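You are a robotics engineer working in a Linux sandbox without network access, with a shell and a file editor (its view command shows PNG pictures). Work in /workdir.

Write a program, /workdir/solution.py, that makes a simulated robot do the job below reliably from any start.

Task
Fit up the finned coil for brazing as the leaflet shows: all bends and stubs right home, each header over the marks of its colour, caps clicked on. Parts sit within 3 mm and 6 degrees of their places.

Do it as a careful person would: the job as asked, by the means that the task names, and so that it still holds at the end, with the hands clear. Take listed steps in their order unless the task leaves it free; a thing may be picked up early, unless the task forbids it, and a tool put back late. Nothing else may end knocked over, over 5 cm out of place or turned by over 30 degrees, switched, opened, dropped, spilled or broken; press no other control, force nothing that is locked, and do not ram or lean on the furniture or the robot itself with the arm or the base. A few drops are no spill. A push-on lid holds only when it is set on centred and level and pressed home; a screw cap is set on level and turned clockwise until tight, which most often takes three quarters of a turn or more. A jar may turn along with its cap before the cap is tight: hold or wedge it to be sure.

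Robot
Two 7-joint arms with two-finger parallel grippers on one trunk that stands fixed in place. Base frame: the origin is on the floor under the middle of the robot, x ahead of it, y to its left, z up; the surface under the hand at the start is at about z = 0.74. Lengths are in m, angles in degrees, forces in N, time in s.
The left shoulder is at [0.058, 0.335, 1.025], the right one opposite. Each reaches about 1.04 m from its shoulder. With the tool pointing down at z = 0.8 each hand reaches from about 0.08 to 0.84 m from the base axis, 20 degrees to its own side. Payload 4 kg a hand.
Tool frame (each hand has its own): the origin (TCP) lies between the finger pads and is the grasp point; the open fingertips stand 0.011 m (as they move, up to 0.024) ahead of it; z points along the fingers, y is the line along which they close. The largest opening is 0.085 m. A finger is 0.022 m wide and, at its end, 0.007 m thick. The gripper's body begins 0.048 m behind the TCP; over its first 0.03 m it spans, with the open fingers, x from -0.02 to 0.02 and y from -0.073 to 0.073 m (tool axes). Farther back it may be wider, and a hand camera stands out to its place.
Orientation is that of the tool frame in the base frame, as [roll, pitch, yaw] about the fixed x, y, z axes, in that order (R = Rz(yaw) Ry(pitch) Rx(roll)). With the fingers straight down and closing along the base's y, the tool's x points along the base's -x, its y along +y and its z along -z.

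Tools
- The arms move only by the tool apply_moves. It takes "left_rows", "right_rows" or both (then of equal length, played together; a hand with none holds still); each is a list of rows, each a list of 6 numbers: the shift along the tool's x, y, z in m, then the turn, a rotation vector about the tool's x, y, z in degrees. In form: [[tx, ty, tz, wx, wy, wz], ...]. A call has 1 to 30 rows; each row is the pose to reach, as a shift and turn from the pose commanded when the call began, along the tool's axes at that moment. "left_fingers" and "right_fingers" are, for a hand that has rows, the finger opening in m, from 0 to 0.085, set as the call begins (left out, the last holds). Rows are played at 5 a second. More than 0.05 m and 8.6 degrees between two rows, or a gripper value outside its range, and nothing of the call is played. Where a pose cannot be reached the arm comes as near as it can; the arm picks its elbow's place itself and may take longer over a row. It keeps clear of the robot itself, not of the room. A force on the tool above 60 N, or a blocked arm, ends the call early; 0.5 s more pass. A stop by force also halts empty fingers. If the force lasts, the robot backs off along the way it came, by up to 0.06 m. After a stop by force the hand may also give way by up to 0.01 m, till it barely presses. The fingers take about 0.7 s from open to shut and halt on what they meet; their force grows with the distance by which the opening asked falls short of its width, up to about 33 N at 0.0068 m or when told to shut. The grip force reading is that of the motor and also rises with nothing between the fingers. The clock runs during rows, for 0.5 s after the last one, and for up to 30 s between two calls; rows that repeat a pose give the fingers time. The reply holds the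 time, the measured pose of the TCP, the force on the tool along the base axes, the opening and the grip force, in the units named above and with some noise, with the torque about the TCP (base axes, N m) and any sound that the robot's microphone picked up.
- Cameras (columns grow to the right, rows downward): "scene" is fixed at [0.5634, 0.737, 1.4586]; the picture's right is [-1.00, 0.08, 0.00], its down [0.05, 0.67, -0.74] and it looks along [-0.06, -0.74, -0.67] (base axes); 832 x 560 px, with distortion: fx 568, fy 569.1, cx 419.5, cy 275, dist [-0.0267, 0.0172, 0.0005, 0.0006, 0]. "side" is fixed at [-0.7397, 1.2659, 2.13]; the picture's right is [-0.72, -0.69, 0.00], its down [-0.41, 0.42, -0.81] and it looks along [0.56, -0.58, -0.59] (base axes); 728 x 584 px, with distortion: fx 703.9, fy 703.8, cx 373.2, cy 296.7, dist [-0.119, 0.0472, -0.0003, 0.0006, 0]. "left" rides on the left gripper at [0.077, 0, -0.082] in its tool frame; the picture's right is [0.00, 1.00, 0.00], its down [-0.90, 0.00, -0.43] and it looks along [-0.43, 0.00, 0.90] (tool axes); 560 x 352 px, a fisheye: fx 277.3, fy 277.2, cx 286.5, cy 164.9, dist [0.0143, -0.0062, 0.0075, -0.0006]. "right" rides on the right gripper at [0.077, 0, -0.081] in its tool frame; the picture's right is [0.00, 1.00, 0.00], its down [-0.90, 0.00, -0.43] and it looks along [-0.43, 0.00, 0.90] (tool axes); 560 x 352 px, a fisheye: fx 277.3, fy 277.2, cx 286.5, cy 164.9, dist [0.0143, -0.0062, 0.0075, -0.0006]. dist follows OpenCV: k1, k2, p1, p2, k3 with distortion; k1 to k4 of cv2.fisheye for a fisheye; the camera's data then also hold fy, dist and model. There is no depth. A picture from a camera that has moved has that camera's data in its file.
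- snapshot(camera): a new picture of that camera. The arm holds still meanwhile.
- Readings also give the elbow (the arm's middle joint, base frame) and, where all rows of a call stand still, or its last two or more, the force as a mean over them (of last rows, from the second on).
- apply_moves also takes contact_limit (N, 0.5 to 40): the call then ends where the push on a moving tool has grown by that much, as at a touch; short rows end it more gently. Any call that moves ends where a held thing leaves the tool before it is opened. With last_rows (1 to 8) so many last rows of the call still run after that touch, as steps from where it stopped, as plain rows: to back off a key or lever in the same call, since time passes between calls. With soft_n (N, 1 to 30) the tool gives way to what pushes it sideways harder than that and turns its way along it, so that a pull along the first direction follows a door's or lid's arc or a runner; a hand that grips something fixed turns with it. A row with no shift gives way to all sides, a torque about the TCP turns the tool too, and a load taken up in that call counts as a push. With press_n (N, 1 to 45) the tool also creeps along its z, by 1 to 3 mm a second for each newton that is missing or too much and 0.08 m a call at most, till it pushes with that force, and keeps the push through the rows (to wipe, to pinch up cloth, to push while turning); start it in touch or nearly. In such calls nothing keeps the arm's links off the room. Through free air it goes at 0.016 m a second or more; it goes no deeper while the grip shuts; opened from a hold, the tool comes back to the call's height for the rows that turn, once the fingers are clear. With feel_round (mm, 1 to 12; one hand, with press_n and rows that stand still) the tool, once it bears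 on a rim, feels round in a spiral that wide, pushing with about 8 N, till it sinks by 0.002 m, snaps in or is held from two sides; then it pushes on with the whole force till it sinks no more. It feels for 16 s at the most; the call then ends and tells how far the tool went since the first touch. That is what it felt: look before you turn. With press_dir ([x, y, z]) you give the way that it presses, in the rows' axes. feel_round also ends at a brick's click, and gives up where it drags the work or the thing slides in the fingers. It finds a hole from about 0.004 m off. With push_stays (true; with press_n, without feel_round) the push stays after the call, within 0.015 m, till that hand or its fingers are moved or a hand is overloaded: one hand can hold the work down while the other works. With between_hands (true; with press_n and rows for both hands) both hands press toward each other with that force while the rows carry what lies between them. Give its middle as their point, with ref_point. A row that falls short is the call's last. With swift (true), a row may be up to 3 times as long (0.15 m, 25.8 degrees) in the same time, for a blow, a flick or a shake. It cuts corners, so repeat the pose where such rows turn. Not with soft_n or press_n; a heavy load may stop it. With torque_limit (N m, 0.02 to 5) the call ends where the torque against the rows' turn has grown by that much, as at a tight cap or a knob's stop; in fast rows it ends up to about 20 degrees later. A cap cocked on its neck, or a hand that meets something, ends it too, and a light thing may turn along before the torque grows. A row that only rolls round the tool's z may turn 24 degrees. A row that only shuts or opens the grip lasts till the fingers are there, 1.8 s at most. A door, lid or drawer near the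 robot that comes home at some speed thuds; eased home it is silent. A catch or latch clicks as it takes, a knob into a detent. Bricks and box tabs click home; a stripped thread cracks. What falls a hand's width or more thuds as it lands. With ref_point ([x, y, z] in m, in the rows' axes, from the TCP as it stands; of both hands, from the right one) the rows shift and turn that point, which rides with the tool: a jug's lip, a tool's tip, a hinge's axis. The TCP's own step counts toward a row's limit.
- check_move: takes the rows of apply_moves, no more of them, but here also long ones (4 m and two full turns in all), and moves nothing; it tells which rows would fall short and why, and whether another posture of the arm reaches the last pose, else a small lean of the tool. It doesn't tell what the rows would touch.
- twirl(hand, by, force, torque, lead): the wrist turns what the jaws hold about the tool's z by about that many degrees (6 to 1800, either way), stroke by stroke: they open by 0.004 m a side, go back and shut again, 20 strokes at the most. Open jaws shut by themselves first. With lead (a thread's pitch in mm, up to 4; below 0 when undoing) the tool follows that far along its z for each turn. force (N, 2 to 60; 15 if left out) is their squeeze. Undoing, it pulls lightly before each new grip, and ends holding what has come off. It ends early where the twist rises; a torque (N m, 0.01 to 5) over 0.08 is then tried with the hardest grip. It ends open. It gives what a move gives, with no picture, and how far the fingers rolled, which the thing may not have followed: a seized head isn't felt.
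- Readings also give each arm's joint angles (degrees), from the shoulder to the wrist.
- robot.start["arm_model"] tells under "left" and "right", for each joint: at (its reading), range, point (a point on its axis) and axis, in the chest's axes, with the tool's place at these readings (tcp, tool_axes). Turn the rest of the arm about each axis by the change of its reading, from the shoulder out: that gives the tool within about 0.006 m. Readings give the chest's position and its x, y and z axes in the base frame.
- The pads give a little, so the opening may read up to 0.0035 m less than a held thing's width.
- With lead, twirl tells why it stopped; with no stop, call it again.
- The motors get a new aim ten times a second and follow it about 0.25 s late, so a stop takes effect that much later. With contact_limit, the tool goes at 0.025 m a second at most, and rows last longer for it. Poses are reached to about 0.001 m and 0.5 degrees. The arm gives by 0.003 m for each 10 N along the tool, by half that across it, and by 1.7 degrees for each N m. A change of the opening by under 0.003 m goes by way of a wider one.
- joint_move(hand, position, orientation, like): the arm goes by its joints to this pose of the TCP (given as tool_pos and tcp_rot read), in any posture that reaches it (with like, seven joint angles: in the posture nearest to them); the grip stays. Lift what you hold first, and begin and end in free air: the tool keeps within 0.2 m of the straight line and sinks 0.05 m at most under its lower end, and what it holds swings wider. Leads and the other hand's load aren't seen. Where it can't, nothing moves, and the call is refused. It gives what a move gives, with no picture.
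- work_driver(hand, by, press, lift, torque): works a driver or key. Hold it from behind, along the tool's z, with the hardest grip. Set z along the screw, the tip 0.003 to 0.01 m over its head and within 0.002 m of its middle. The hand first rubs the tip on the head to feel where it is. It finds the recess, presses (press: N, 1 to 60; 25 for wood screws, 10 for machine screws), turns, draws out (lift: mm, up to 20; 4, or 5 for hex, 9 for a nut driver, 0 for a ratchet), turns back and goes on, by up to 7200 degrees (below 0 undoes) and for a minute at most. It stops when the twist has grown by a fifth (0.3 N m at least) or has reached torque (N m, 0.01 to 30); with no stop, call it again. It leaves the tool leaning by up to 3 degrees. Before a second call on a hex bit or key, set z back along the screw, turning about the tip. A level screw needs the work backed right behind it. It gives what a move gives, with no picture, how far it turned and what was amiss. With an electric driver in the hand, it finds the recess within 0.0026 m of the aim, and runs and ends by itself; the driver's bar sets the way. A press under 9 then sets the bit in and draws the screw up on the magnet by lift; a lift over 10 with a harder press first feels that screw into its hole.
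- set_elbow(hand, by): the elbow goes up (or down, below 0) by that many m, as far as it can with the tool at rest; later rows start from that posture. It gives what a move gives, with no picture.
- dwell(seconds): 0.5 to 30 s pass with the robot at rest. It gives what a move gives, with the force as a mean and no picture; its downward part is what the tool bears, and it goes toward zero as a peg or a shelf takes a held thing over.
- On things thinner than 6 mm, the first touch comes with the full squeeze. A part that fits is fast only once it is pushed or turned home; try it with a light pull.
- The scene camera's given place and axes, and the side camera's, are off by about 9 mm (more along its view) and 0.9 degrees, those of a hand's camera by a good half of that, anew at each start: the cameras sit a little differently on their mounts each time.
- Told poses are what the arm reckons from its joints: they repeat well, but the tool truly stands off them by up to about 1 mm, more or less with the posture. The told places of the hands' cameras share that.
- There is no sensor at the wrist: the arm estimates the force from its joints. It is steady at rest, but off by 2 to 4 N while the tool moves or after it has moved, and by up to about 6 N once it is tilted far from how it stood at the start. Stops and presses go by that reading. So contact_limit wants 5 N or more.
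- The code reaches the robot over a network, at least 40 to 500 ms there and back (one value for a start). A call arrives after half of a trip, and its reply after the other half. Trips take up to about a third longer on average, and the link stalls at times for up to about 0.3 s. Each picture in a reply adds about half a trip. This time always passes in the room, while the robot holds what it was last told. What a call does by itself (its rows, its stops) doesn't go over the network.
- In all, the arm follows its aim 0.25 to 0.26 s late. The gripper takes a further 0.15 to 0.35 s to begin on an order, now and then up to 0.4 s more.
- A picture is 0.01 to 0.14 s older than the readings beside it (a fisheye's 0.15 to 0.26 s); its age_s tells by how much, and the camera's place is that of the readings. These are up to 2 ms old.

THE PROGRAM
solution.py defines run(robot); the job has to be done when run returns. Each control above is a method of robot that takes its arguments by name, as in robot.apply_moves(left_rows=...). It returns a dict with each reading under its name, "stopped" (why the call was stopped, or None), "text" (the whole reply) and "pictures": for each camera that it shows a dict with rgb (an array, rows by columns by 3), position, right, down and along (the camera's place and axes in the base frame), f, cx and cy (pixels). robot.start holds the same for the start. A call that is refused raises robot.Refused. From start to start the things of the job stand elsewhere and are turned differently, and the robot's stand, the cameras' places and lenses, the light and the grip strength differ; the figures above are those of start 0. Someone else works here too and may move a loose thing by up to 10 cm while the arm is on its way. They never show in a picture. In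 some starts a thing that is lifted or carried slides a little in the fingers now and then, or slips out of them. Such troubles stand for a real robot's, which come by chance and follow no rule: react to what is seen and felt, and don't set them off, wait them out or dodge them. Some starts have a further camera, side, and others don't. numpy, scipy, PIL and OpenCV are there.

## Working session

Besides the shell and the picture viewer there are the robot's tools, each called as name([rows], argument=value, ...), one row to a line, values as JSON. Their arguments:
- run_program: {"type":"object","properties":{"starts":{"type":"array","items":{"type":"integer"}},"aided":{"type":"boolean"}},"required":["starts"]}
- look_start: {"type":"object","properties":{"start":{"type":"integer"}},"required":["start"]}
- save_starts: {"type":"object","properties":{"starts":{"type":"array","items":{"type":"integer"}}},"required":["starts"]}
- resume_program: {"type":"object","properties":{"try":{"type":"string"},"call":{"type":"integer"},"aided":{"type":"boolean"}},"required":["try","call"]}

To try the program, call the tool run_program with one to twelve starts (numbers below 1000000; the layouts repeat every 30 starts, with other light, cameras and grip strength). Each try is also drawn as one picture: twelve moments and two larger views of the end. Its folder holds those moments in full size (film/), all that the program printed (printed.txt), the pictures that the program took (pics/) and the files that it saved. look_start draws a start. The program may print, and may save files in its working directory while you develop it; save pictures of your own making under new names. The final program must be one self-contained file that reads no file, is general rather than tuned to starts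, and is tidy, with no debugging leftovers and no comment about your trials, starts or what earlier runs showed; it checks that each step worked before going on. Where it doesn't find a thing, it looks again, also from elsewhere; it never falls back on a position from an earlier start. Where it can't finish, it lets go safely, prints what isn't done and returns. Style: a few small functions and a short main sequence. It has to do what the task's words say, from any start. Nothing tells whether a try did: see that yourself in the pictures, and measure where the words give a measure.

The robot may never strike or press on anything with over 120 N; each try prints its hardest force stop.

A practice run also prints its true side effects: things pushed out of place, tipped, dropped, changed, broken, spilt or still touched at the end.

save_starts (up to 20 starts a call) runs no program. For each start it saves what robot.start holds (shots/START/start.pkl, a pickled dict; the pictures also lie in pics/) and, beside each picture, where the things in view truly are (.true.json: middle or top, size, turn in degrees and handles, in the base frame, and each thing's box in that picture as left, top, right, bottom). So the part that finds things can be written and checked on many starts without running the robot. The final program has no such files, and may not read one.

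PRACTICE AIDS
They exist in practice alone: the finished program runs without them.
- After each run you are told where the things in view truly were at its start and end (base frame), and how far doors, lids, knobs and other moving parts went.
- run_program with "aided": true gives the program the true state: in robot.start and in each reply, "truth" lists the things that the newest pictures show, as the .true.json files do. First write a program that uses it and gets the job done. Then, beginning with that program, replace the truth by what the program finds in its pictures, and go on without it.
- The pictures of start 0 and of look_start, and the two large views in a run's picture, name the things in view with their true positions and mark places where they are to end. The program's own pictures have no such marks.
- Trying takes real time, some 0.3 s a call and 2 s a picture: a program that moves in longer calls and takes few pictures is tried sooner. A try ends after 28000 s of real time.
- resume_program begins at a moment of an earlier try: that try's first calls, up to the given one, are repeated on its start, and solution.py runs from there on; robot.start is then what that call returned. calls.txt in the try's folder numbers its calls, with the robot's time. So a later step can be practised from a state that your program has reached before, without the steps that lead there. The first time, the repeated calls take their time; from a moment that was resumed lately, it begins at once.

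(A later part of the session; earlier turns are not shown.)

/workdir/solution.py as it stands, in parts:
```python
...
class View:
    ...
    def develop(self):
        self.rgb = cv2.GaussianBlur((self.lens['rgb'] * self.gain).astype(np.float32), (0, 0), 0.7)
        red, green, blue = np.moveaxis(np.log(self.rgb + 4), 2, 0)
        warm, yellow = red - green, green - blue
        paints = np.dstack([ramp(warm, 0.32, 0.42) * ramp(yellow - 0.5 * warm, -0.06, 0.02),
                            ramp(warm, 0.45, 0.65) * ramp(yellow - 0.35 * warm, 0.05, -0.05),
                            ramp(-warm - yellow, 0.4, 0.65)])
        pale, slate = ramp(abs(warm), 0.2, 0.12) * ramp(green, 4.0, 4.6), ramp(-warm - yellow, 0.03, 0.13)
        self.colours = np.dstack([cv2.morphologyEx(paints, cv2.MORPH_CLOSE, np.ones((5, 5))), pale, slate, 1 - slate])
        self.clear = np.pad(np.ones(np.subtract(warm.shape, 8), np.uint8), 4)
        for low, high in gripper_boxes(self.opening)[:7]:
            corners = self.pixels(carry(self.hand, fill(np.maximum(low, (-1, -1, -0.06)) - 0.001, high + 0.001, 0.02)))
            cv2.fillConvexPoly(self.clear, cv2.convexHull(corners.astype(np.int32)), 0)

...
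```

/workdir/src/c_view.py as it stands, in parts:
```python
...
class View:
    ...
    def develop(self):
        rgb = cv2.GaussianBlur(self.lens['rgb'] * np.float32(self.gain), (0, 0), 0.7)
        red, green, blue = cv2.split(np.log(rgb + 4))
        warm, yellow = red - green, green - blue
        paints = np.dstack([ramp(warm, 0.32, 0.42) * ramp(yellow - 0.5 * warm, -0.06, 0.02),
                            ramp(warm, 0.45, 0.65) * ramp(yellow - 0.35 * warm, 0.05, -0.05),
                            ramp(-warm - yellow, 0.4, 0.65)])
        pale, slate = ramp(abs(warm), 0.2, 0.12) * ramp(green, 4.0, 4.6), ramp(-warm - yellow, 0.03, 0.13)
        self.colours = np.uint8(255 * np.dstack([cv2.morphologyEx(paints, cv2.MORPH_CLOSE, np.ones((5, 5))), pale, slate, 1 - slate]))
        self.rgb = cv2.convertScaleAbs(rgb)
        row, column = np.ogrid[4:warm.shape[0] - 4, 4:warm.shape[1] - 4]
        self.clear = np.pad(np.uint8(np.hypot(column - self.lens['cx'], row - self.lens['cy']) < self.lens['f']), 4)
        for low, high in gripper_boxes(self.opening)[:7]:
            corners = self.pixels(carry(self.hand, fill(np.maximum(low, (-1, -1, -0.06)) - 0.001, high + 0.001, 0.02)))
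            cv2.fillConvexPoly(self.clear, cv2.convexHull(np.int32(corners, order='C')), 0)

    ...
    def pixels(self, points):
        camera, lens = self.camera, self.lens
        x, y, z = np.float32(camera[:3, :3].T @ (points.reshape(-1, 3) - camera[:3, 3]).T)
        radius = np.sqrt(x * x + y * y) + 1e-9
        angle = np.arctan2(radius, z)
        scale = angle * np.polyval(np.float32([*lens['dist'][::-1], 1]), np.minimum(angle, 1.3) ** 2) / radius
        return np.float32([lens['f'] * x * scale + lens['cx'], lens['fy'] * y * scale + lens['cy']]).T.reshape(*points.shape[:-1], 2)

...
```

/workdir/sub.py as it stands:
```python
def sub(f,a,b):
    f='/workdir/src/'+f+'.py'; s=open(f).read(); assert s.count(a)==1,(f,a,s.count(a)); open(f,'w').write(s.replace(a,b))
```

```bash
cd /workdir; cat src/e_arm.py src/f_plan.py
```

```text
# ---------------------------------------------------------------- moving

HOVER = 0.055


class Trouble(Exception):
    """Something isn't as expected; spot is where to look."""

    def __init__(self, message, spot=None):
        super().__init__(message)
        self.spot = spot


class Terrain:
    """How high things stand over each cell of the bench, widened by a small and by a generous margin, and the wall's y."""
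    LOW, CELL, SHAPE = np.array([0.0, -0.9]), 0.002, (600, 900)

    def __init__(self, ground, wall, solids=()):
        self.heights, self.wall = np.full(self.SHAPE, ground, np.float32), wall
        for points in solids:
            np.maximum.at(self.heights, self.cells(points), np.float32(points[:, 2]))
        self.tight, self.loose = (cv2.dilate(self.heights, cv2.getStructuringElement(cv2.MORPH_ELLIPSE, (n, n))) for n in (5, 13))

    @classmethod
    def cells(cls, points):
        cells = np.clip(((points[..., :2] - cls.LOW) / cls.CELL).round().astype(int), 0, np.subtract(cls.SHAPE, 1))
        return cells[..., 0], cells[..., 1]

    def clearances(self, poses, points):
        """How far points that ride on each pose stay over things, with the small and with the generous margin."""
        points = carry(poses, points)
        return [(points[..., 2] - heights[self.cells(points)]).min(-1) for heights in (self.tight, self.loose)]

    def leeway(self, poses, points):
        """How far they stay off the wall, and off the window sill that stands out of it."""
        points = carry(poses, points)
        return (points[..., 1] - self.wall - 0.01 - 0.04 * ramp(points[..., 2], 1.04, 1.08)).min(-1)


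def downwards(x, y, z, heading):
    """The tool pose with the fingers straight down."""
    return frame((x, y, z)) @ turn('z', heading) @ DOWN


class Arm:
    """One arm. It travels by its joints with the elbow up, which keeps the elbow off the wall."""
    UPPER, FORE, HAND = 0.4208, 0.3143, 0.31

    def __init__(self, robot, name, side):
        self.robot, self.name, self.side = robot, name, side
        self.shoulder, self.rest = np.array([0.058, 0.335 * side, 1.025]), downwards(0.28, 0.36 * side, 1.1, 120 * side)
        self.mount, self.gain, self.load, self.shut, self.clicked = np.zeros(6), np.ones(3), None, False, False
        self.read(robot.start)

    def read(self, reply):
        """Takes in a reply. Returns whether its call was stopped."""
        self.pose = frame(reply[f'{self.name}_tool_pos']) @ turn('xyz', reply[f'{self.name}_tcp_rot'])
        self.opening = reply[f'{self.name}_grip_width']
        self.clicked |= 'snap' in str(reply.get('heard'))
        return bool(reply['stopped'])

    def play(self, poses, fingers=None, **options):
        if fingers is not None:
            options[f'{self.name}_fingers'] = float(fingers)
        rows = [(untwist(np.linalg.inv(self.pose) @ pose) * np.repeat((1, 180 / np.pi), 3)).tolist() for pose in poses]
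        return self.read(self.robot.apply_moves(**{f'{self.name}_rows': rows}, **options))

    def move(self, pose, step=0.035, **options):
        """Goes to the pose in a straight line."""
        way = np.r_[pose[:3, 3] - self.pose[:3, 3], untwist(pose @ np.linalg.inv(self.pose))[3:]]
        count = min(int(max(np.linalg.norm(way[:3]) / step, np.linalg.norm(way[3:]) / np.radians(7.5))) + 1, 30)
        return self.play([nudged(self.pose, way * (i + 1) / count) for i in range(count)], **options)

    def settle(self, pose):
        """Goes to a pose close by as exactly as it can."""
        for _ in range(4):
            if self.move(pose) or (abs(untwist(np.linalg.inv(pose) @ self.pose)) < np.repeat((0.0005, 0.007), 3)).all():
                return

    def hop(self, pose):
        """Goes to the pose by the joints."""
        like = np.insert(self.joints(pose) * (-self.side, 1, 1, self.side, 1, self.side), 2, 0)
        angles = Rotation.from_matrix(pose[:3, :3]).as_euler('xyz', degrees=True)
        return self.read(self.robot.joint_move(hand=self.name, position=pose[:3, 3].tolist(), orientation=angles.tolist(), like=like.tolist()))

    def grip(self, opening):
        self.shut = opening == 0
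        self.play([self.pose], opening)

    def release(self):
        """Opens, backs away along the fingers and rises."""
        self.grip(min(self.opening + GAP, 0.085))
        self.load, back = None, self.pose @ frame(-0.015 * UP)
        self.play([back, back, raised(back, 0.02), raised(back, 0.04)])

    def lower(self, pose, force):
        """Comes straight down towards the pose until it bears on something. Returns how high over the pose that is."""
        if self.pose[2, 3] < pose[2, 3] + 0.04:
            self.move(raised(self.pose, pose[2, 3] + 0.04 - self.pose[2, 3]), 0.01)
        self.settle(raised(pose, 0.04))
        self.move(raised(pose, -0.015), 0.003, contact_limit=force)
        return self.pose[2, 3] - pose[2, 3]

    def look(self):
        return View(self.robot.snapshot(camera=self.name)['pictures'][self.name], self.pose, self.opening, self.mount, self.gain)

    def joints(self, poses):
        """For each tool pose: the shoulder's swing and lift, the elbow's fold, and the wrist's sway, bend and roll."""
        x, y, z = np.moveaxis(poses[..., :3, 3] - self.HAND * poses[..., :3, 2] - self.shoulder, -1, 0)
        fold = np.arccos(np.clip((x * x + y * y + z * z - self.UPPER ** 2 - self.FORE ** 2) / (2 * self.UPPER * self.FORE), -1, 1))
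        swing = np.arctan2(y, x)
        lift = np.arctan2(np.hypot(x, y), z) - np.arctan2(self.FORE * np.sin(fold), self.UPPER + self.FORE * np.cos(fold))
        hinge = np.stack([-np.sin(swing), np.cos(swing), 0 * swing], -1)
        forearm = np.cross(hinge, UP) * np.sin(lift + fold)[..., None] + UP * np.cos(lift + fold)[..., None]
        wrist = np.stack([np.cross(hinge, forearm), hinge, forearm], -2) @ poses[..., :3, :3]
        sway, roll = np.arctan2(wrist[..., 1, 2], wrist[..., 0, 2]), np.arctan2(-wrist[..., 2, 1], wrist[..., 2, 0])
        return np.degrees(np.stack([swing, lift, fold, sway, np.arccos(np.clip(wrist[..., 2, 2], -1, 1)), roll], -1))

    def tool_pose(self, swing, lift, fold, sway, bend, roll):
        return (frame(self.shoulder) @ turn('ZY', (swing, lift)) @ frame(self.UPPER * UP) @ turn('y', fold) @ frame(self.FORE * UP)
                @ turn('ZYZ', (sway, bend, roll + 180)) @ frame(self.HAND * UP))

    def strain(self, poses, slack=0):
        """What it costs the arm to take each pose; infinite where it can't. slack widens its joints' ranges."""
        angles = self.joints(poses)
        apart = np.linalg.norm(poses[..., :2, 3] - 0.15 * poses[..., :2, 2] - self.rest[:2, 3] * (1, -1), axis=-1) > 0.24
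        able = apart & ((angles + slack > (-90, -15, 19, -100, 15, -166)) & (angles - slack < (90, 90, 139, 100, 111, 166))).all(-1)
        cost = 1.5 * ramp(angles[..., 2], 50, 19) + 2 * ramp(abs(angles[..., 5]), 120, 166) + ramp(abs(angles[..., 3]), 30, 100)
        return np.where(able, cost + 12 * ramp(poses[..., 2, 2], -0.65, -0.3), np.inf)

    def route(self, goal, terrain, opening):
        """Stations that lead over everything, from above the tool to above the goal; None if there are none.

        Where the plain way is out of reach, it passes closer to things, by shorter hops, and then with the arm drawn in.
        """
        start, end, points = self.joints(self.pose), self.joints(goal), gripper_points(round(max(self.opening, opening), 3))
        if self.load:
            points = np.r_[points, carry(self.load.pose, self.load.kind.skin[::3])]
        for margin, stride, pull in ((1, 4, 0), (1, 4, 0.4), (0, 1, 0), (0, 1, 0.4), (0, 1, 0.8)):
            hops = int(((abs(end - start) / (3, 3, 4, 5, 5, 15)).max() + 10 * pull) / stride) + 1
            along = np.linspace(0, 1, hops * stride + 1)[:, None]
            angles = start + (end - start) * along
            angles[:, 1:5] += ((10, 95, 0, 75) - angles[:, 1:5]) * pull * np.sin(np.pi * along)
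            poses = np.array([self.tool_pose(*row) for row in angles])
            leeway = terrain.leeway(poses, points)
            poses[1:-1, 1, 3] += ndimage.maximum_filter1d(min(0.02, leeway[0], leeway[-1]) - leeway, 2 * stride + 1)[1:-1].clip(0)
            need = ndimage.maximum_filter1d(poses[:, 2, 3] + 0.03 - terrain.clearances(poses, points)[margin], 2 * stride + 1)
            poses[:, 2, 3] = np.maximum(poses[:, 2, 3], np.minimum(np.maximum.accumulate(need), np.maximum.accumulate(need[::-1])[::-1]))
            if np.isfinite(self.strain(poses[1:], 4)).all() and self.joints(poses[0])[2] > 10:
                return poses[::stride]
        return None

    def travel(self, goal, terrain, opening=None):
        """Lifts, goes over everything and comes down to the goal."""
        stations = self.route(goal, terrain, opening or 0)
        if stations is None:
            raise Trouble(f'the {self.name} arm has no clear way')
        stopped = self.move(stations[0], fingers=opening) or any(map(self.hop, stations[1:])) or self.move(goal)
        if stopped or np.linalg.norm(self.pose[:3, 3] - goal[:3, 3]) > 0.015:
            raise Trouble(f'the {self.name} arm was held up, or lost its load', self.pose[:2, 3])


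# ---------------------------------------------------------------- planning

Move = collections.namedtuple('Move', 'cost arm part start grasp width goal direct')


def tool_costs(arms, tools, width, terrain, give=0.003):
    """What it costs each arm to come down to each tool pose with open fingers; infinite where it can't.

    The hand may seem to sink into things by up to give.
    """
    costs = np.array([arm.strain(tools) + arm.strain(raised(tools, HOVER)) for arm in arms])
    able, points = np.isfinite(costs).any(0), gripper_points(round(width + GAP, 3))
    (tight, loose), leeway = terrain.clearances(tools[able], points), terrain.leeway(raised(tools[able], HOVER), points[::5])
    costs[:, able] += np.where((tight > -give) & (leeway > 0), 3000 * (0.001 - tight).clip(0) + 3 * (loose < 0), np.inf)
    return costs


def stage_costs(arms, stages, grasps, terrain, whim, give=0.003):
    """The costs by stage, arm, grasp and pose; a stage is a choice of poses for the part. whim varies them from try to try."""
    return np.stack([tool_costs(arms, stages @ grasp, width, terrain, give) + cost + whim * np.random.random()
                     for grasp, width, cost in grasps], 1).transpose(2, 0, 1, 3)


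def first_move(arms, part, stages, grasps, costs):
    """The first move of the cheapest way from the first stage to the second, maybe by others."""
    legs = costs.min(3)[:, None] + costs.min(3) + 8
    total, ahead = dijkstra(legs.min((2, 3)), indices=1, return_predecessors=True)
    if np.isinf(total[0]):
        return Move(np.inf, *[None] * 7)
    arm, grasp = np.unravel_index(legs[0, ahead[0]].argmin(), legs.shape[2:])
    start, end = (stages[i, costs[i, arm, grasp].argmin()] for i in (0, ahead[0]))
    return Move(total[0], arms[arm], part, start, *grasps[grasp][:2], end, ahead[0] == 1)


def plan(arms, part, goal, terrain, spots=(), whim=0):
    """The first move towards the goal. The part may be set down on one of the spots, to be gripped anew.

    A grip that closes along the line of its two feet lets it swivel, so that is a poor one to fit it with.
    """
    kind = part.kind
    stages = np.array([part.pose, goal, *kind.rests(spots)])[:, None] @ kind.twins
    costs = stage_costs(arms, stages, kind.grasps, terrain, whim)
    costs[1] += [[15 * abs(grasp[0, 1])] for grasp, _, _ in kind.grasps]
    return first_move(arms, part, stages, kind.grasps, costs)


def plan_rescue(arms, part, terrain, spots, whim):
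    """A move that pinches the part from above, across any stretch of it, and brings it to one of the spots as it lies."""
    kind, grasps = part.kind, []
    for core in kind.cores[1::3]:
        point, along = carry(part.pose, core[:3])[0], part.pose[:3, :3] @ core[3:6]
        for heading in bearing(along) + np.arange(0, 360, 180 if abs(along[2]) < 0.9 else 45):
            place = np.linalg.inv(part.pose) @ frame(point) @ turn('z', heading)
            grasps += [(place @ grasp, width, cost + 30 * np.linalg.norm(core[:3] - kind.heart))
                       for grasp, width, cost in pinches((0, 0, 0), 'y', 2 * core[6], (0.006, 0.002), range(-40, 41, 20))]
    goals = [frame((*spot, 0)) @ kind.lowered(turn('z', yaw) @ part.pose, BENCH) for spot in spots for yaw in range(0, 360, 90)]
    stages, grasps = np.array([[part.pose] * len(goals), goals]), kind.usable(grasps, np.outer((0, 0.015, 0.03), part.pose[2, :3]))
    return first_move(arms, part, stages, grasps, stage_costs(arms, stages, grasps, terrain, whim, 0.012))._replace(direct=False)
```

```bash
cd /workdir; cat src/g_job.py src/z_dev.py zz_drop.py
```

```text
# ---------------------------------------------------------------- the job

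# Where the right hand looks from (x, y, heading); the left one mirrors it.
SURVEY = ((0.25, -0.08, -60), (0.28, -0.28, -60), (0.45, -0.30, -60), (0.50, -0.05, -20), (0.60, -0.10, -120), (0.45, -0.30, -120),
          (0.65, -0.20, -150), (0.65, -0.30, -195), (0.55, 0.0, -210), (0.60, -0.30, -245), (0.45, -0.30, -270), (0.32, -0.15, -190))
PATIENCE = 14


def feel_in(arm, home):
    """Lowers the held part onto its seat. Returns whether it has sunk past the rims.

    A part that stops high may have missed or may have slid in the fingers, so the rims' height is then felt with the part itself.
    """
    rims, height = SOCKET_DEPTH, arm.lower(home, 10)
    if height > SOCKET_DEPTH / 2:
        rims = max(height, arm.lower(home @ frame((0, 0.008, 0)), 8))
        arm.lower(home, 10)
    for reach in (6, 11, None):
        if arm.pose[2, 3] < home[2, 3] + rims - SOCKET_DEPTH / 2 or arm.clicked:
            return True
        if reach:
            arm.play([arm.pose] * 4, press_n=12, press_dir=(-arm.pose[2, :3]).tolist(), feel_round=reach)
    return False


class Job:
    """What is known of the bench, and the steps that work on it."""

    def __init__(self, robot):
        self.arms = Arm(robot, 'right', -1), Arm(robot, 'left', 1)
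        self.ground, self.wall = 1.0, -0.45
        self.coil, self.boxes, self.bare = None, [], np.zeros((0, 2))
        self.loose, self.filled, self.troubles = [], [], 0

    def parts(self, but=None):
        return [Part(seat.kind, self.coil @ seat.pose) for seat in self.filled] + [part for part in self.loose if part is not but]

    def terrain(self, but=None):
        if self.coil is None:
            return Terrain(self.ground, self.wall)
        solids = [carry(part.pose, part.kind.skin) for part in self.parts(but)]
        return Terrain(self.ground, self.wall, [carry(self.coil, COIL_TOP), *solids])

    def stand_by(self):
        """Takes both arms from wherever they stand, high over the bench, to their resting places."""
        for arm in self.arms:
            arm.move(raised(arm.pose, 1.12 - arm.pose[2, 3]))
            arm.hop(arm.rest)

    def park(self, but=None):
        for arm in self.arms:
            if arm is not but and np.linalg.norm(arm.pose - arm.rest) > 0.05:
                arm.travel(arm.rest, self.terrain(), 0.085)

    def look_from(self, arm, choices):
        """Yields a view for each list of poses, from the first of them that the arm can take."""
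        self.park(but=arm)
        terrain = self.terrain()
        for poses in map(np.array, choices):
            poses[:, 2, 3] += np.maximum(0, 0.03 - terrain.clearances(poses, gripper_points(0.085))[1])
            able = np.isfinite(arm.strain(poses, 3)) & (poses[:, 2, 3] < 1.1) & (terrain.leeway(poses, gripper_points(0.085)) > 0)
            for pose in poses[able]:
                if arm.route(pose, terrain, 0.085) is not None:
                    arm.travel(pose, terrain, 0.085)
                    yield arm.look()
                    break

    def look_round(self, spot, height):
        """Views of a point from all sides."""
        leans = sorted(itertools.product((0, -15, 15, -30, 30), repeat=2), key=np.linalg.norm)
        return list(self.look_from(self.arms[int(spot[1] > 0)], [
            [frame((*spot, height)) @ turn('xy', lean) @ downwards(0, 0, 0.11, heading) @ frame((0.03, 0, 0)) @ turn('y', -10) for lean in leans]
            for heading in range(36, 360, 72)]))

    def survey(self, spot=None):
        """Looks over the whole bench, and closely at the spot, and finds everything anew."""
        views = []
        if self.coil is None:
            self.stand_by()
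        for arm in self.arms:
            places = (SURVEY + np.random.uniform(-1, 1, (len(SURVEY), 3)) * (0.02, 0.02, 10) * min(self.troubles, 2))
            views += self.look_from(arm, [[downwards(x, y, 1.05, heading)] for x, y, heading in places * (1, -arm.side, -arm.side)])
        if spot is not None:
            views += self.look_round(spot, RIMS)
        self.find_work(views)
        views = [view.past(self.boxes) for view in views]
        for seat in self.filled[::-1]:
            covered = any(seat.sockets & other.sockets for other in self.filled[self.filled.index(seat) + 1:])
            if not covered and not self.is_home(views, seat):
                self.filled.remove(seat)
        self.loose = []
        wanted = collections.Counter(seat.kind for seat in SEATS if seat not in self.filled)
        for area, floors in ((AREA, BENCH_FLOORS), (self.coil[:2, 3] + ((-0.2,), (0.2,)), COIL_FLOORS)):
            if wanted.total():
                self.loose += find_parts([view.past(parts=self.parts()) for view in views], wanted, area, floors)
        for part in self.loose:
            part.sure = part.pose[2, 2] > 0.9999 and part.kind.colour == COPPER
        self.map_ground([view.past(parts=self.parts()) for view in views])

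    def find_work(self, views):
        coil = find_coil(views)
        if coil is None:
            raise Trouble('the coil is not in sight')
        if self.coil is None:
            calibrate(views, coil)
        self.coil = fit(close_to(views, coil[:2, 3], 0.3), assembly(*self.filled), coil, FLAT, (8, 6, 4, 3, 3))[0]
        self.boxes = [(self.coil, *COIL_BOX)]
        leaflet = find_leaflet([view.past(self.boxes) for view in views])
        if leaflet is None:
            raise Trouble('the leaflet is not in sight')
        self.boxes.append((leaflet, *LEAFLET_BOX))

    def map_ground(self, views):
        """Maps the trays, the leaflet, the wall, and spots that are sure to lie on the bench."""
        trays, leaflet = list(find_trays(views)), carry(self.boxes[1][0], LEAFLET_ROOM)
        known = np.vstack([*trays, carry(self.coil, COIL_TOP), leaflet[leaflet[:, 2] < TRAY]])[:, :2]
        self.wall = find_wall(views, min(known[:, 1].min() - 0.02, -0.42))
        self.ground = Terrain(BENCH, self.wall, [*trays, leaflet]).heights
        self.bare = fill((known[:, 0].min() + 0.04, self.wall + 0.12), known.max(0) - 0.05, 0.01)

    def free_spots(self, part):
        """Spots of the bench, well apart, with room for the part; two in easy reach of each arm."""
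        room = ndimage.distance_transform_edt(self.terrain(but=part).heights < BENCH + 0.001)[Terrain.cells(self.bare)] * Terrain.CELL
        roomy, spots = room > np.linalg.norm((part.kind.skin - part.kind.heart)[:, :2], axis=1).max() + 0.006, []
        for arm in self.arms * 2:
            merit = 2 * roomy + 10 * room.clip(0, 0.1) - ramp(np.linalg.norm(self.bare - arm.shoulder[:2], axis=1), 0.58, 0.72)
            spots.append(self.bare[(merit - sum(np.linalg.norm(self.bare - spot, axis=1) < 0.12 for spot in spots)).argmax()])
        return spots

    def is_home(self, views, seat):
        pose, others = self.coil @ seat.pose, assembly(*[other for other in self.filled if other is not seat])
        views = [view.among(others, self.coil) for view in close_to(views, pose[:2, 3], 0.3)]
        found, share = fit(views, seat.kind, pose, SEATED, (5, 3, 3))
        return share > 0.35 and seat.kind.gap(pose, found) < 0.004

    def inspect(self, part):
        """Finds a loose part anew from close by."""
        height = carry(part.pose, part.kind.heart)[0, 2]
        views = [view.past(self.boxes, self.parts(but=part)) for view in self.look_round(part.spot, height)]
        floors = COIL_FLOORS if height > PLATE else BENCH_FLOORS
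        found = list(find_parts(views, collections.Counter([part.kind]), part.spot + ((-0.08,), (0.08,)), floors))
        if not found:
            raise Trouble(f'a {part.kind.name} is not where it was', part.spot)
        part.pose, part.sure = found[0].pose, True
        if part.kind.colour != COPPER and shade(views, part, CAP_HEIGHT) < shade(views, part, 0):
            part.pose = part.pose @ frame(CAP_HEIGHT * UP) @ turn('y', 180)

    def choose(self, seat):
        """The next move that brings a part towards the seat."""
        goal, parts = self.coil @ seat.pose, [part for part in self.loose if part.kind is seat.kind]
        if not parts:
            raise Trouble(f'no loose {seat.kind.name} is in sight', self.coil[:2, 3] + np.random.uniform(-0.22, 0.22, 2))
        part = min(parts, key=lambda part: plan(self.arms, part, goal, self.terrain(but=part)).cost)
        if not part.sure:
            self.inspect(part)
        terrain, whim = self.terrain(but=part), min(self.troubles, 4)
        move = plan(self.arms, part, goal, terrain, whim=whim)
        if move.cost > 24:
            move = plan(self.arms, part, goal, terrain, self.free_spots(part), whim)
        if move.cost > 70:
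            move = plan_rescue(self.arms, part, terrain, self.free_spots(part), whim)
        if np.isinf(move.cost):
            raise Trouble(f'no grip leads the {part.kind.name} to its place', part.spot)
        return move

    def pick(self, move):
        """Takes the part up. Returns its pose in the tool's frame."""
        arm, part = move.arm, move.part
        self.park(but=arm)
        closing = (move.start @ move.grasp)[:3, 1]
        back = unit(UP - closing[2] * closing)
        arm.travel(frame(HOVER * back) @ move.start @ move.grasp, self.terrain(), move.width + GAP)
        pose, share = fit([arm.look().past(self.boxes, self.parts(but=part))], part.kind, move.start, NEAR, (8, 5, 3, 3))
        if share < 0.45 or part.kind.gap(pose, move.start) > 0.006:
            raise Trouble(f'a {part.kind.name} is not where it was', part.spot)
        arm.settle(frame(0.035 * back) @ pose @ move.grasp)
        arm.move(pose @ move.grasp, 0.005, contact_limit=8)
        arm.grip(0)
        held = Part(part.kind, np.linalg.inv(arm.pose) @ pose)
        held.pose[1, 3] = np.linalg.inv(move.grasp)[1, 3]
        if not -0.0035 < arm.opening - move.width < 0.006:
            raise Trouble(f'the fingers missed the {part.kind.name}', part.spot)
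        if arm.move(raised(arm.pose, 0.016), 0.004, contact_limit=14):
            raise Trouble(f'the {part.kind.name} does not come up', part.spot)
        self.loose.remove(part)
        arm.load = held

    def present(self, move):
        """Carries the part over its goal. Returns the tool's pose at that goal."""
        arm, load = move.arm, move.arm.load
        tool = move.goal @ np.linalg.inv(load.pose)
        arm.travel(raised(tool, HOVER), self.terrain())
        if arm.opening < move.width - 0.0035:
            raise Trouble(f'the {load.kind.name} slipped out', move.goal[:2, 3])
        return tool

    def set_down(self, move):
        arm, load = move.arm, move.arm.load
        arm.lower(self.present(move), 6)
        self.loose.append(Part(load.kind, arm.pose @ load.pose))
        arm.release()

    def insert(self, move, seat):
        """Puts the held part into its seat and pushes it home."""
        arm, load, home = move.arm, move.arm.load, self.present(move)
        view = arm.look().past(parts=[Part(load.kind, arm.pose @ load.pose)])
        coil, share = fit([view], assembly(*self.filled), self.coil, STEADY, (8, 5, 3, 3))
        if share < 0.3:
            raise Trouble('the coil is not where it was')
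        home, arm.clicked = coil @ np.linalg.inv(self.coil) @ home, False
        if not feel_in(arm, home):
            raise Trouble(f'the {seat.kind.name} does not go in', home[:2, 3])
        for force in (20, 32):
            arm.move(raised(arm.pose, -force / 1000), 0.002, contact_limit=force)
            if seat.kind.colour == COPPER or arm.clicked:
                arm.release()
                return self.filled.append(seat)
        raise Trouble(f'the {seat.kind.name} does not click on', home[:2, 3])

    def fill(self, seat):
        for _ in range(6):
            move = self.choose(seat)
            self.pick(move)
            if move.direct:
                return self.insert(move, seat)
            self.set_down(move)
        raise Trouble(f'the {seat.kind.name} does not come to rest as it should')

    def let_go(self):
        """Sets down whatever a hand still holds, on a free spot."""
        for arm in self.arms:
            if arm.load and arm.opening > 0.005:
                terrain, stops = self.terrain(), np.array(arm.load.kind.rests(self.free_spots(arm.load)))[:, None] @ arm.load.kind.twins
                tools = stops.reshape(-1, 4, 4) @ np.linalg.inv(arm.load.pose)
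                tool = tools[(tool_costs([arm], tools, arm.opening, terrain)[0] + 5 * tools[:, 2, 2] - 5 * abs(stops[..., 2, 2].ravel())).argmin()]
                arm.travel(raised(tool, HOVER), terrain)
                arm.lower(tool, 6)
                self.loose.append(Part(arm.load.kind, arm.pose @ arm.load.pose))
            if arm.shut:
                arm.release()


def run(robot):
    job, spot = Job(robot), None
    while job.troubles < PATIENCE:
        try:
            job.let_go()
            job.survey(spot)
            seats, spot = [seat for seat in SEATS if seat not in job.filled], None
            if not seats:
                break
            for seat in seats:
                job.fill(seat)
        except (Trouble, robot.Refused) as trouble:
            print('Looking again:', trouble)
            spot, job.troubles = getattr(trouble, 'spot', None), job.troubles + 1
    for step in (job.let_go, job.park):
        with contextlib.suppress(Trouble, robot.Refused):
            step()
    missing = collections.Counter(seat.kind.name for seat in SEATS if seat not in job.filled)
    print(f'Not fitted: {dict(missing)}' if missing else 'All parts are home.')


# ---- dev logging
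import pickle as _pk, time as _time, traceback as _tb
np.set_printoptions(suppress=True,linewidth=200)
_LOG=[]; _EV=[]; _T0=_time.time(); _OUT=open('dev.txt','w')
def _p(*a): print(*a,file=_OUT,flush=True)
def _tag():
    return '/'.join(f.name for f in _tb.extract_stack() if f.name in ('survey','inspect','look_round','pick','present','insert','set_down','let_go','is_home','fill'))
_look=Arm.look
def _mylook(self):
    v=_look(self); v.n=len(_LOG); p=dict(v.lens); p['rgb']=cv2.imencode('.png',p['rgb'])[1]
    _LOG.append((_tag(),self.name,self.pose.copy(),self.opening,p,self.mount,self.gain)); return v
Arm.look=_mylook
_fit=fit
def fit(views,shape,pose,spread,*a,**k):
    P,sh=_fit(views,shape,pose,spread,*a,**k); t=_tag(); who=_tb.extract_stack()[-2].name
    if who in ('pick','present','insert','is_home','find_work'):
        d=np.r_[(P-pose)[:3,3]*1e3,np.degrees(untwist(P@np.linalg.inv(pose))[3:])]
        n=getattr(shape,'name','coil'); _EV.append((who,n,[v.n for v in views],pose,P,sh))
        _p(f'   {who} {n} v{views[0].n if len(views)==1 else "*"} share {sh:.2f} d',np.round(d,1),f'gap {shape.gap(pose,P)*1e3:.1f}' if n!='coil' else '')
    return P,sh
_read=Arm.read
def _myread(self,r):
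    out=_read(self,r); who=[f.name for f in _tb.extract_stack()]
    if r.get('stopped') and 'lower' not in who or r.get('heard') or who[-3] in('feel_in','grip') or who[-4]=='insert' and who[-3]=='move':
        _p('     ',r['time_s'],'/'.join(w for w in who if w in('pick','insert','set_down','let_go','feel_in','grip','release','settle','travel')),np.round(self.pose[:3,3],4),'F',r[self.name+'_ft_force'],'w',self.opening,(r.get('stopped') or '')[8:75],r.get('heard') or '')
    _ELB.append(r[self.name+'_elbow'][1]); _CALLS.append((r['time_s'],self.name,self.pose,r[self.name+'_joint angles'],r[self.name+'_elbow'],self.opening,_tag(),who[-2],r.get('truth'),(r[self.name+'_ft_force'],(r.get('stopped') or '')[:90])))
    return out
_ELB=[]; _CALLS=[]; _TRUTH={}
Arm.read=_myread
_choose=Job.choose
def _mychoose(self,seat):
    m=_choose(self,seat); st,en=[np.degrees(np.arccos(-(q@m.grasp)[2,2].clip(-1,1))) for q in (m.start,m.goal)]
    _p(f'seat {SEATS.index(seat)} {seat.kind.name} {m.arm.name} cost {m.cost:.1f} direct {m.direct} from',np.round(m.start[:3,3],4),f'lean {np.degrees(np.arccos(np.clip(m.start[2,2],-1,1))):.0f} tool lean {st:.0f}/{en:.0f} home z {(m.goal@m.grasp)[2,3]:.4f} real {_time.time()-_T0:.0f}')
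    return m
Job.choose=_mychoose
_survey=Job.survey
def _mysurvey(self,spot=None):
    n=len(_LOG); _survey(self,spot)
    _EV.append(('survey',list(range(n,len(_LOG))),self.coil,self.boxes,[(p.kind.name,p.pose) for p in self.loose],[SEATS.index(s) for s in self.filled]))
    _p(f'SURVEY v{n}-{len(_LOG)-1} filled {len(self.filled)} loose {len(self.loose)} real {_time.time()-_T0:.0f}',[(p.kind.name,np.round(p.pose[:3,3],3).tolist(),round(np.degrees(np.arccos(np.clip(p.pose[2,2],-1,1))))) for p in self.loose if p.pose[2,2]<.999 or len(self.loose)<4])
Job.survey=_mysurvey
_inspect=Job.inspect
def _myinspect(self,part):
    n=len(_LOG); P=part.pose; _inspect(self,part); _EV.append(('inspect',part.kind.name,list(range(n,len(_LOG))),P,part.pose,0))
    _p(f'   inspect {part.kind.name} v{n}-{len(_LOG)-1} lean',*[round(np.degrees(np.arccos(np.clip(q[2,2],-1,1)))) for q in (P,part.pose)],f'gap {part.kind.gap(P,part.pose)*1e3:.1f}')
Job.inspect=_myinspect
_shade=shade
def shade(views,cap,h):
    r=_shade(views,cap,h); _p(f'   shade {cap.kind.name} {h} {r:.2f}'); return r
_lower=Arm.lower
def _mylower(self,pose,force):
    h=_lower(self,pose,force); _p(f'   lower {_tag()} {h*1e3:.1f} off',np.round((self.pose-pose)[:2,3]*1e3,1)); return h
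Arm.lower=_mylower
_ti=Trouble.__init__
def _myti(self,m,spot=None): _ti(self,m,spot); _p('TROUBLE',m,spot,'after v',len(_LOG)-1)
Trouble.__init__=_myti
_run=run
def run(robot):
    _snap=robot.snapshot
    def snap(**k):
        r=_snap(**k); _TRUTH[len(_LOG)]=r.get('truth'); return r
    robot.snapshot=snap
    try: _run(robot)
    finally:
        _pk.dump((_LOG,_EV,_CALLS,_TRUTH),open('log.pkl','wb')); print(f'views {len(_LOG)} real {_time.time()-_T0:.0f} elbow {min(_ELB):.2f}')

# ---- dev only: open the fingers on the way now and then, to practise picking dropped parts up again
_RS=None; _DROP=[None,0]
_pick=Job.pick
def _mypick(self,move):
    global _RS
    _pick(self,move)
    if _RS is None: _RS=np.random.RandomState(int(abs(self.coil[0,3])*1e8)%100000)
    p={'short bend':.16,'long bend':.25,'stub':.3}.get(move.part.kind.name,.35)
    _DROP[0]=_RS.randint(0,7) if _RS.rand()<p and _DROP[1]<7 else None
Job.pick=_mypick
def _fall(arm):
    _DROP[:]=None,_DROP[1]+1; _p('DROP',arm.load.kind.name,'at',np.round(arm.pose[:3,3],3)); arm.play([arm.pose]*3,min(.085,arm.opening+.025)); arm.play([arm.pose]*3,0); return True
_hop=Arm.hop
def _myhop(self,pose):
    if self.load and _DROP[0] is not None:
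        _DROP[0]-=1
        if _DROP[0]<0: return _fall(self)
    return _hop(self,pose)
Arm.hop=_myhop
_present=Job.present
def _mypresent(self,move):
    t=_present(self,move)
    if _DROP[0] is not None and _DROP[0]<2: _fall(move.arm); raise Trouble('dropped',move.goal[:2,3])
    _DROP[0]=None
    return t
Job.present=_mypresent
```

```bash
cd /workdir; cat off.py sub.py c25.py c26.py c5.py c12.py
```

```text
import pickle,glob,sys,time,os
import numpy as np
from tools import truth,save
exec(''.join(open(f).read() for f in sorted(glob.glob('/workdir/src/[a-y]_*.py'))))
np.set_printoptions(precision=3,suppress=True,linewidth=220)
def survey(s):
    L=pickle.load(open(f'/workdir/sv/{s}.pkl','rb')); M={h:(np.zeros(6),np.ones(3)) for h in ('right','left')}
    return [View(p,T,w,*M[h]) for h,T,w,p in L],M
STARTS=sorted(int(os.path.basename(f)[:-4]) for f in glob.glob('/workdir/sv/*.pkl'))
def yaw(T): return np.degrees(np.arctan2(T[1,0],T[0,0]))
def calibrated(s):
    V,M=survey(s); f=f'/workdir/tmp/cal{s}.pkl'
    if not os.path.exists(f):
        T=find_coil(V); calibrate(V,T); T=fit(close_to(V,T[:2,3],.4),SOCKETS,T,FLAT)[0]; Lf=find_leaflet([v.past([(T,*COIL_BOX)]) for v in V]); pickle.dump((T,Lf,M),open(f,'wb'))
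        return V,T,Lf
    T,Lf,M0=pickle.load(open(f,'rb'))
    for h in M: M[h][0][:]=M0[h][0]; M[h][1][:]=M0[h][1]
    for v in V: v.develop()
    return V,T,Lf
def tilt(T): return np.degrees(np.arccos(np.clip(T[2,2],-1,1)))
def drawbox(im,v,T,lo,hi,col=(0,255,0),k=1):
    c=lattice(*zip(lo,hi))
    for a,b in itertools.combinations(c,2):
        if (a!=b).sum()==1:
            P=carry(T,np.linspace(a,b,20)); uv=v.pixels(P)
            cv2.polylines(im,[(uv*k).round().astype(np.int32)],False,col,1)
def drawshape(im,v,kind,T,col=(0,255,0),k=1,o=(0,0),screens=()):
    P=outline(v,kind,T,2)[0]
    if len(P):
        for q in (v.pixels(P)-o+.5)*k-.5: cv2.circle(im,tuple(q.round().astype(int)),0,col,-1)
def true_parts(s):
    out=[]
    for t in truth(s)[1:]:
        k=[k for k in KINDS if t['name'].startswith(k.name)]
        if k and t['tilt']==0:
            k=k[0]; out.append((k,frame(t['centre'])@turn('z',t['yaw'])@frame((0,0,-(0.031 if k is STUB else 0.027)))))
    return out
KN={k.name:k for k in KINDS}
def found(s): return [Part(KN[n],P) for n,P in pickle.load(open(f'/workdir/tmp/parts{s}.pkl','rb'))]
def crop(v,kind,P,size=200,what='rgb',draw=True,span=None):
    uv=v.pixels(carry(P,kind.skin)); c=(uv.max(0)+uv.min(0))/2; k=min(8,0.85*size/np.ptp(uv,axis=0).max()) if span is None else span
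    o=c-size/2/k
    src=np.clip(v.lens['rgb']*1.3,0,255).astype(np.uint8) if what=='rgb' else (np.clip(np.dstack([v.colours[...,0]+v.colours[...,1],v.colours[...,0]*.8,v.colours[...,2]]),0,1)*255).astype(np.uint8)
    im=cv2.warpAffine(src,np.array([[k,0,k*(.5-o[0])-.5],[0,k,k*(.5-o[1])-.5]]),(size,size),flags=cv2.INTER_CUBIC)
    if draw:
        X,n,off,w=outline(v,kind,P,3)
        for q,ww,of in zip((v.pixels(X)-o+.5)*k-.5,w,off): cv2.circle(im,tuple(q.round().astype(int)),0,(0,255,0) if ww>.5 and abs(of)<1.2 else (255,0,255),-1)
    return im
def bestviews(V,kind,P,n):
    c=carry(P,kind.heart)[0]
    V=[v for v in V if v.sees(carry(P,kind.skin[::20]))[0].mean()>.8]
    return sorted(V,key=lambda v:np.linalg.norm(v.camera[:3,3]-c))[:n]
def sheet(rows,name='a'):
    w=max(len(r) for r in rows); save(name,np.vstack([np.hstack(r+[r[0]*0]*(w-len(r))) for r in rows if r]))
def runlog(name):
    L,E=pickle.load(open(f'/workdir/runs/{name}/log.pkl','rb'))[:2]; V=[]
    class Lazy:
        def __len__(s): return len(L)
        def __getitem__(s,i):
            if isinstance(i,list): return [s[j] for j in i]
            tag,h,T,w,p,m,g=L[i]; p=dict(p); p['rgb']=cv2.imdecode(p['rgb'],1); v=View(p,T,w,m,g); v.tag=tag; v.name=h; return v
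    return Lazy(),E
class R0: start=__import__('tools').load(0)
def job_at(name,k=-1):
    """Job as after the k-th survey of a run (ground from that survey's views)."""
    V,E=runlog(name); e=[e for e in E if e[0]=='survey'][k]; J=Job(R0); J.coil,J.boxes=e[2],e[3]
    J.loose=[Part(KN[n],P) for n,P in e[4]]; J.filled=[SEATS[i] for i in e[5]]
    f=f'/workdir/tmp/g_{name}_{e[1][0]}.pkl'
    if os.path.exists(f): J.ground,J.bare,J.wall=pickle.load(open(f,'rb'))
    else:
        J.map_ground([v.past(J.boxes,J.parts()) for v in V[e[1]]]); pickle.dump((J.ground,J.bare,J.wall),open(f,'wb'))
    for a in J.arms: a.pose=a.rest
    return J,V,E
def calls(name): return pickle.load(open(f'/workdir/runs/{name}/log.pkl','rb'))[2]
def sub(f,a,b):
    f='/workdir/src/'+f+'.py'; s=open(f).read(); assert s.count(a)==1,(f,a,s.count(a)); open(f,'w').write(s.replace(a,b))
from off import *
import resource,cProfile,pstats
def mem(t): print(t,resource.getrusage(resource.RUSAGE_SELF).ru_maxrss//1024,'MB',f'{time.process_time():.0f}s',flush=True)
mem('start'); V,E=runlog('015_start0'); e=[e for e in E if e[0]=='survey'][0]; mem('log')
views=V[e[1]]; mem('views'); J=Job(R0); J.coil=e[2]
def go():
    global views
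    J.find_work(views); mem('work'); views=[v.past(J.boxes) for v in views]
    wanted=collections.Counter(s.kind for s in SEATS); J.loose=list(find_parts(views,wanted,AREA,BENCH_FLOORS)); mem(f'parts {len(J.loose)}')
    J.map_ground([v.past(parts=J.parts()) for v in views]); mem('ground')
cProfile.run('go()','tmp/prof'); pstats.Stats('tmp/prof').sort_stats('cumtime').print_stats(22)
print([round(min(KN[n].gap(P,p.pose) for p in J.loose if p.kind.name==n)*1e3,1) for n,P in e[4]])
from off import *
# crops round the result of inspect events: run:firstview ...
rows=[]
for a in sys.argv[1:]:
    name,i=a.split(':'); V,E=runlog(name); e=[e for e in E if e[0]=='inspect' and e[2][0]==int(i)][0]; k=KN[e[1]]
    r=[crop(v,k,e[4],size=210,span=(4 if 'cap' in k.name else 1.3)) for v in V[e[2]]]; cv2.putText(r[0],a[4:],(2,12),0,.45,(255,255,0),1); rows.append(r)
sheet(rows)
from off import *
from multiprocessing import Pool
def one(s):
    V,T,Lf=calibrated(s); sc=[(T,*COIL_BOX),(Lf,*LEAFLET_BOX)]
    t0=time.time(); V=[v.past(sc) for v in V]
    F=list(find_parts(V,{k:sum(x.kind is k for x in SEATS) for k in KINDS},AREA,(BENCH,TRAY,RACK))); tr=truth(s)
    t1=time.time(); G=list(find_trays([v.past(parts=F) for v in V]))
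    o=f'{s} {t1-t0:.0f}s {time.time()-t1:.0f}s n={len(F)} trays={len(G)}'
    for p in F:
        k,P=p.kind,p.pose
        mid=carry(P,(k.skin.min(0)+k.skin.max(0))/2)[0]
        cand=[t for t in tr if t['name'].startswith(k.name)]
        t=min(cand,key=lambda t:np.linalg.norm(mid-t['centre'])) if cand else None
        e=np.linalg.norm(mid-t['centre']) if t else 1
        if e<.003 and tilt(P)<1 and t['tilt']==0: continue
        o+=f' {k.name[:1]+k.name.split()[-1][:2]}(t{tilt(P):.0f} '+(f'T{t["tilt"]} e{e*1e3:.1f})' if e<.02 else f'z{P[2,3]:.3f})')
    pickle.dump([(p.kind.name,p.pose) for p in F],open(f'tmp/parts{s}.pkl','wb')); pickle.dump(G,open(f'tmp/trays{s}.pkl','wb'))
    g=Terrain(np.full(Terrain.SHAPE,BENCH,np.float32),G+[carry(p.pose,p.kind.skin) for p in F]).tight
    return o,cv2.cvtColor(np.clip((g[70:470,90:770]-.73)*4000,0,255).astype(np.uint8),cv2.COLOR_GRAY2RGB)
if __name__=='__main__':
    ims=[]
    for o,g in Pool(2).imap(one,list(map(int,sys.argv[1:])) or STARTS): print(o); ims.append(cv2.resize(g,None,fx=.7,fy=.7,interpolation=cv2.INTER_AREA))
    sheet([ims[i:i+4] for i in range(0,len(ims),4)])
from off import *
def simulate(J,tag):
    J.inspect=lambda p:None; o=f'{tag} wall {J.wall:.2f}:'; t0=time.time()
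    for seat in [s for s in SEATS if s not in J.filled]:
        for i in range(6):
            try: m=J.choose(seat)
            except Trouble as e:
                o+=f' FAIL({e})'; [J.loose.remove(p) for p in [p for p in J.loose if p.kind is seat.kind][:1]]; break
            a=m.arm; ter=J.terrain(); a.pose=a.rest; a.opening=m.width; a.load=None
            r1=a.route(raised(m.start@m.grasp,HOVER),ter,m.width+GAP); a.pose=raised(m.start@m.grasp,.016); J.loose.remove(m.part); a.load=Part(seat.kind,np.linalg.inv(m.grasp))
            r2=a.route(raised(m.goal@m.grasp,HOVER),J.terrain(),0); a.load=None; a.pose=raised(m.goal@m.grasp@frame(-.015*UP),.04)
            r3=a.route(a.rest,J.terrain(),.085); a.pose=a.rest
            l=[180-tilt(q@m.grasp) for q in (m.start,m.goal)]; bad=''.join(f' NOROUTE{i+1}' for i,r in enumerate((r1,r2,r3)) if r is None)
            if m.cost>14 or bad or not m.direct: o+=f' {SEATS.index(seat)}{a.name[0]}:{m.cost:.0f}({l[0]:.0f}/{l[1]:.0f}){"" if m.direct else "R"}{bad}'
            if m.direct: break
            k=seat.kind; P=m.goal; lean=min(k.leans,key=lambda l:abs(l-tilt(P))); R=[k.lowered(turn('xz',(lean,y)),BENCH)@t for y in range(0,360,3) for t in k.twins]
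            P=frame((*Part(k,P).spot,0))@max(R,key=lambda Q:np.trace(Q[:3,:3].T@P[:3,:3])); J.loose.append(Part(k,P))
        J.filled.append(seat)
    print(o,f'{time.time()-t0:.0f}s',flush=True)
if __name__=='__main__':
  for s in sys.argv[1:]:
    if '_' in s:
        n,k=(s+':0').split(':')[:2]; J=job_at(n,int(k))[0]
    else:
        s=int(s); V,T,Lf=calibrated(s); J=Job(R0); J.coil=T; J.boxes=[(T,*COIL_BOX),(Lf,*LEAFLET_BOX)]; J.loose=found(s)
        J.map_ground([v.past(J.boxes,J.loose) for v in V])
    simulate(J,s)
```

```bash
cd /workdir; python - <<'E'
from sub import sub
sub('c_view',"cv2.convexHull(np.int32(corners, order='C'))","cv2.convexHull(corners.astype(np.int32))")
sub('c_view',"return np.float32([lens['f'] * x * scale + lens['cx'], lens['fy'] * y * scale + lens['cy']]).T.reshape(*points.shape[:-1], 2)",
"return np.float32(np.c_[lens['f'] * x * scale + lens['cx'], lens['fy'] * y * scale + lens['cy']]).reshape(*points.shape[:-1], 2)")
E
timeout 550 python c25.py 2>&1 | cut -c1-170
```

```text
start 95 MB 1s
log 158 MB 1s
views 248 MB 1s
work 255 MB 3s
parts 20 279 MB 13s
ground 279 MB 14s
Thu Dec 24 00:09:26 2026    tmp/prof

         4206026 function calls (4206000 primitive calls) in 12.064 seconds

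   Ordered by: cumulative time
   List reduced from 381 to 22 due to restriction <22>

   ncalls  tottime  percall  cumtime  percall filename:lineno(function)
        1    0.000    0.000   12.064   12.064 {built-in method builtins.exec}
        1    0.000    0.000   12.064   12.064 <string>:1(<module>)
        1    0.001    0.001   12.064   12.064 /workdir/c25.py:6(go)
       21    0.011    0.001   10.381    0.494 <string>:649(find_parts)
       97    0.069    0.001    5.191    0.054 <string>:499(fit)
       24    0.002    0.000    5.140    0.214 <string>:637(fit_resting)
     2758    0.801    0.000    4.620    0.002 <string>:457(outline)
      200    1.626    0.008    4.300    0.022 <string>:407(evidence)
       23    0.017    0.001    3.999    0.174 <string>:428(renew)
     6722    1.104    0.000    3.385    0.001 <string>:398(sees)
        4    0.000    0.000    2.658    0.665 <string>:422(__init__)
       29    0.779    0.027    1.888    0.065 <string>:435(match)
    10394    0.788    0.000    1.406    0.000 <string>:373(pixels)
     8274    0.719    0.000    1.135    0.000 <string>:84(first_met)
        1    0.000    0.000    1.033    1.033 <string>:1002(find_work)
    12944    0.768    0.000    0.889    0.000 <string>:98(behind_box)
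    12663    0.763    0.000    0.763    0.000 {method 'take' of 'numpy.ndarray' objects}
        1    0.000    0.000    0.597    0.597 <string>:1015(map_ground)
   113775    0.563    0.000    0.563    0.000 {method 'reduce' of 'numpy.ufunc' objects}
        3    0.001    0.000    0.553    0.184 <string>:580(find_trays)


[np.float64(0.1), np.float64(0.4), np.float64(0.6), np.float64(0.3), np.float64(0.4), np.float64(0.3), np.float64(0.2), np.float64(0.7), np.float64(0.2), np.float64(0.3),
```

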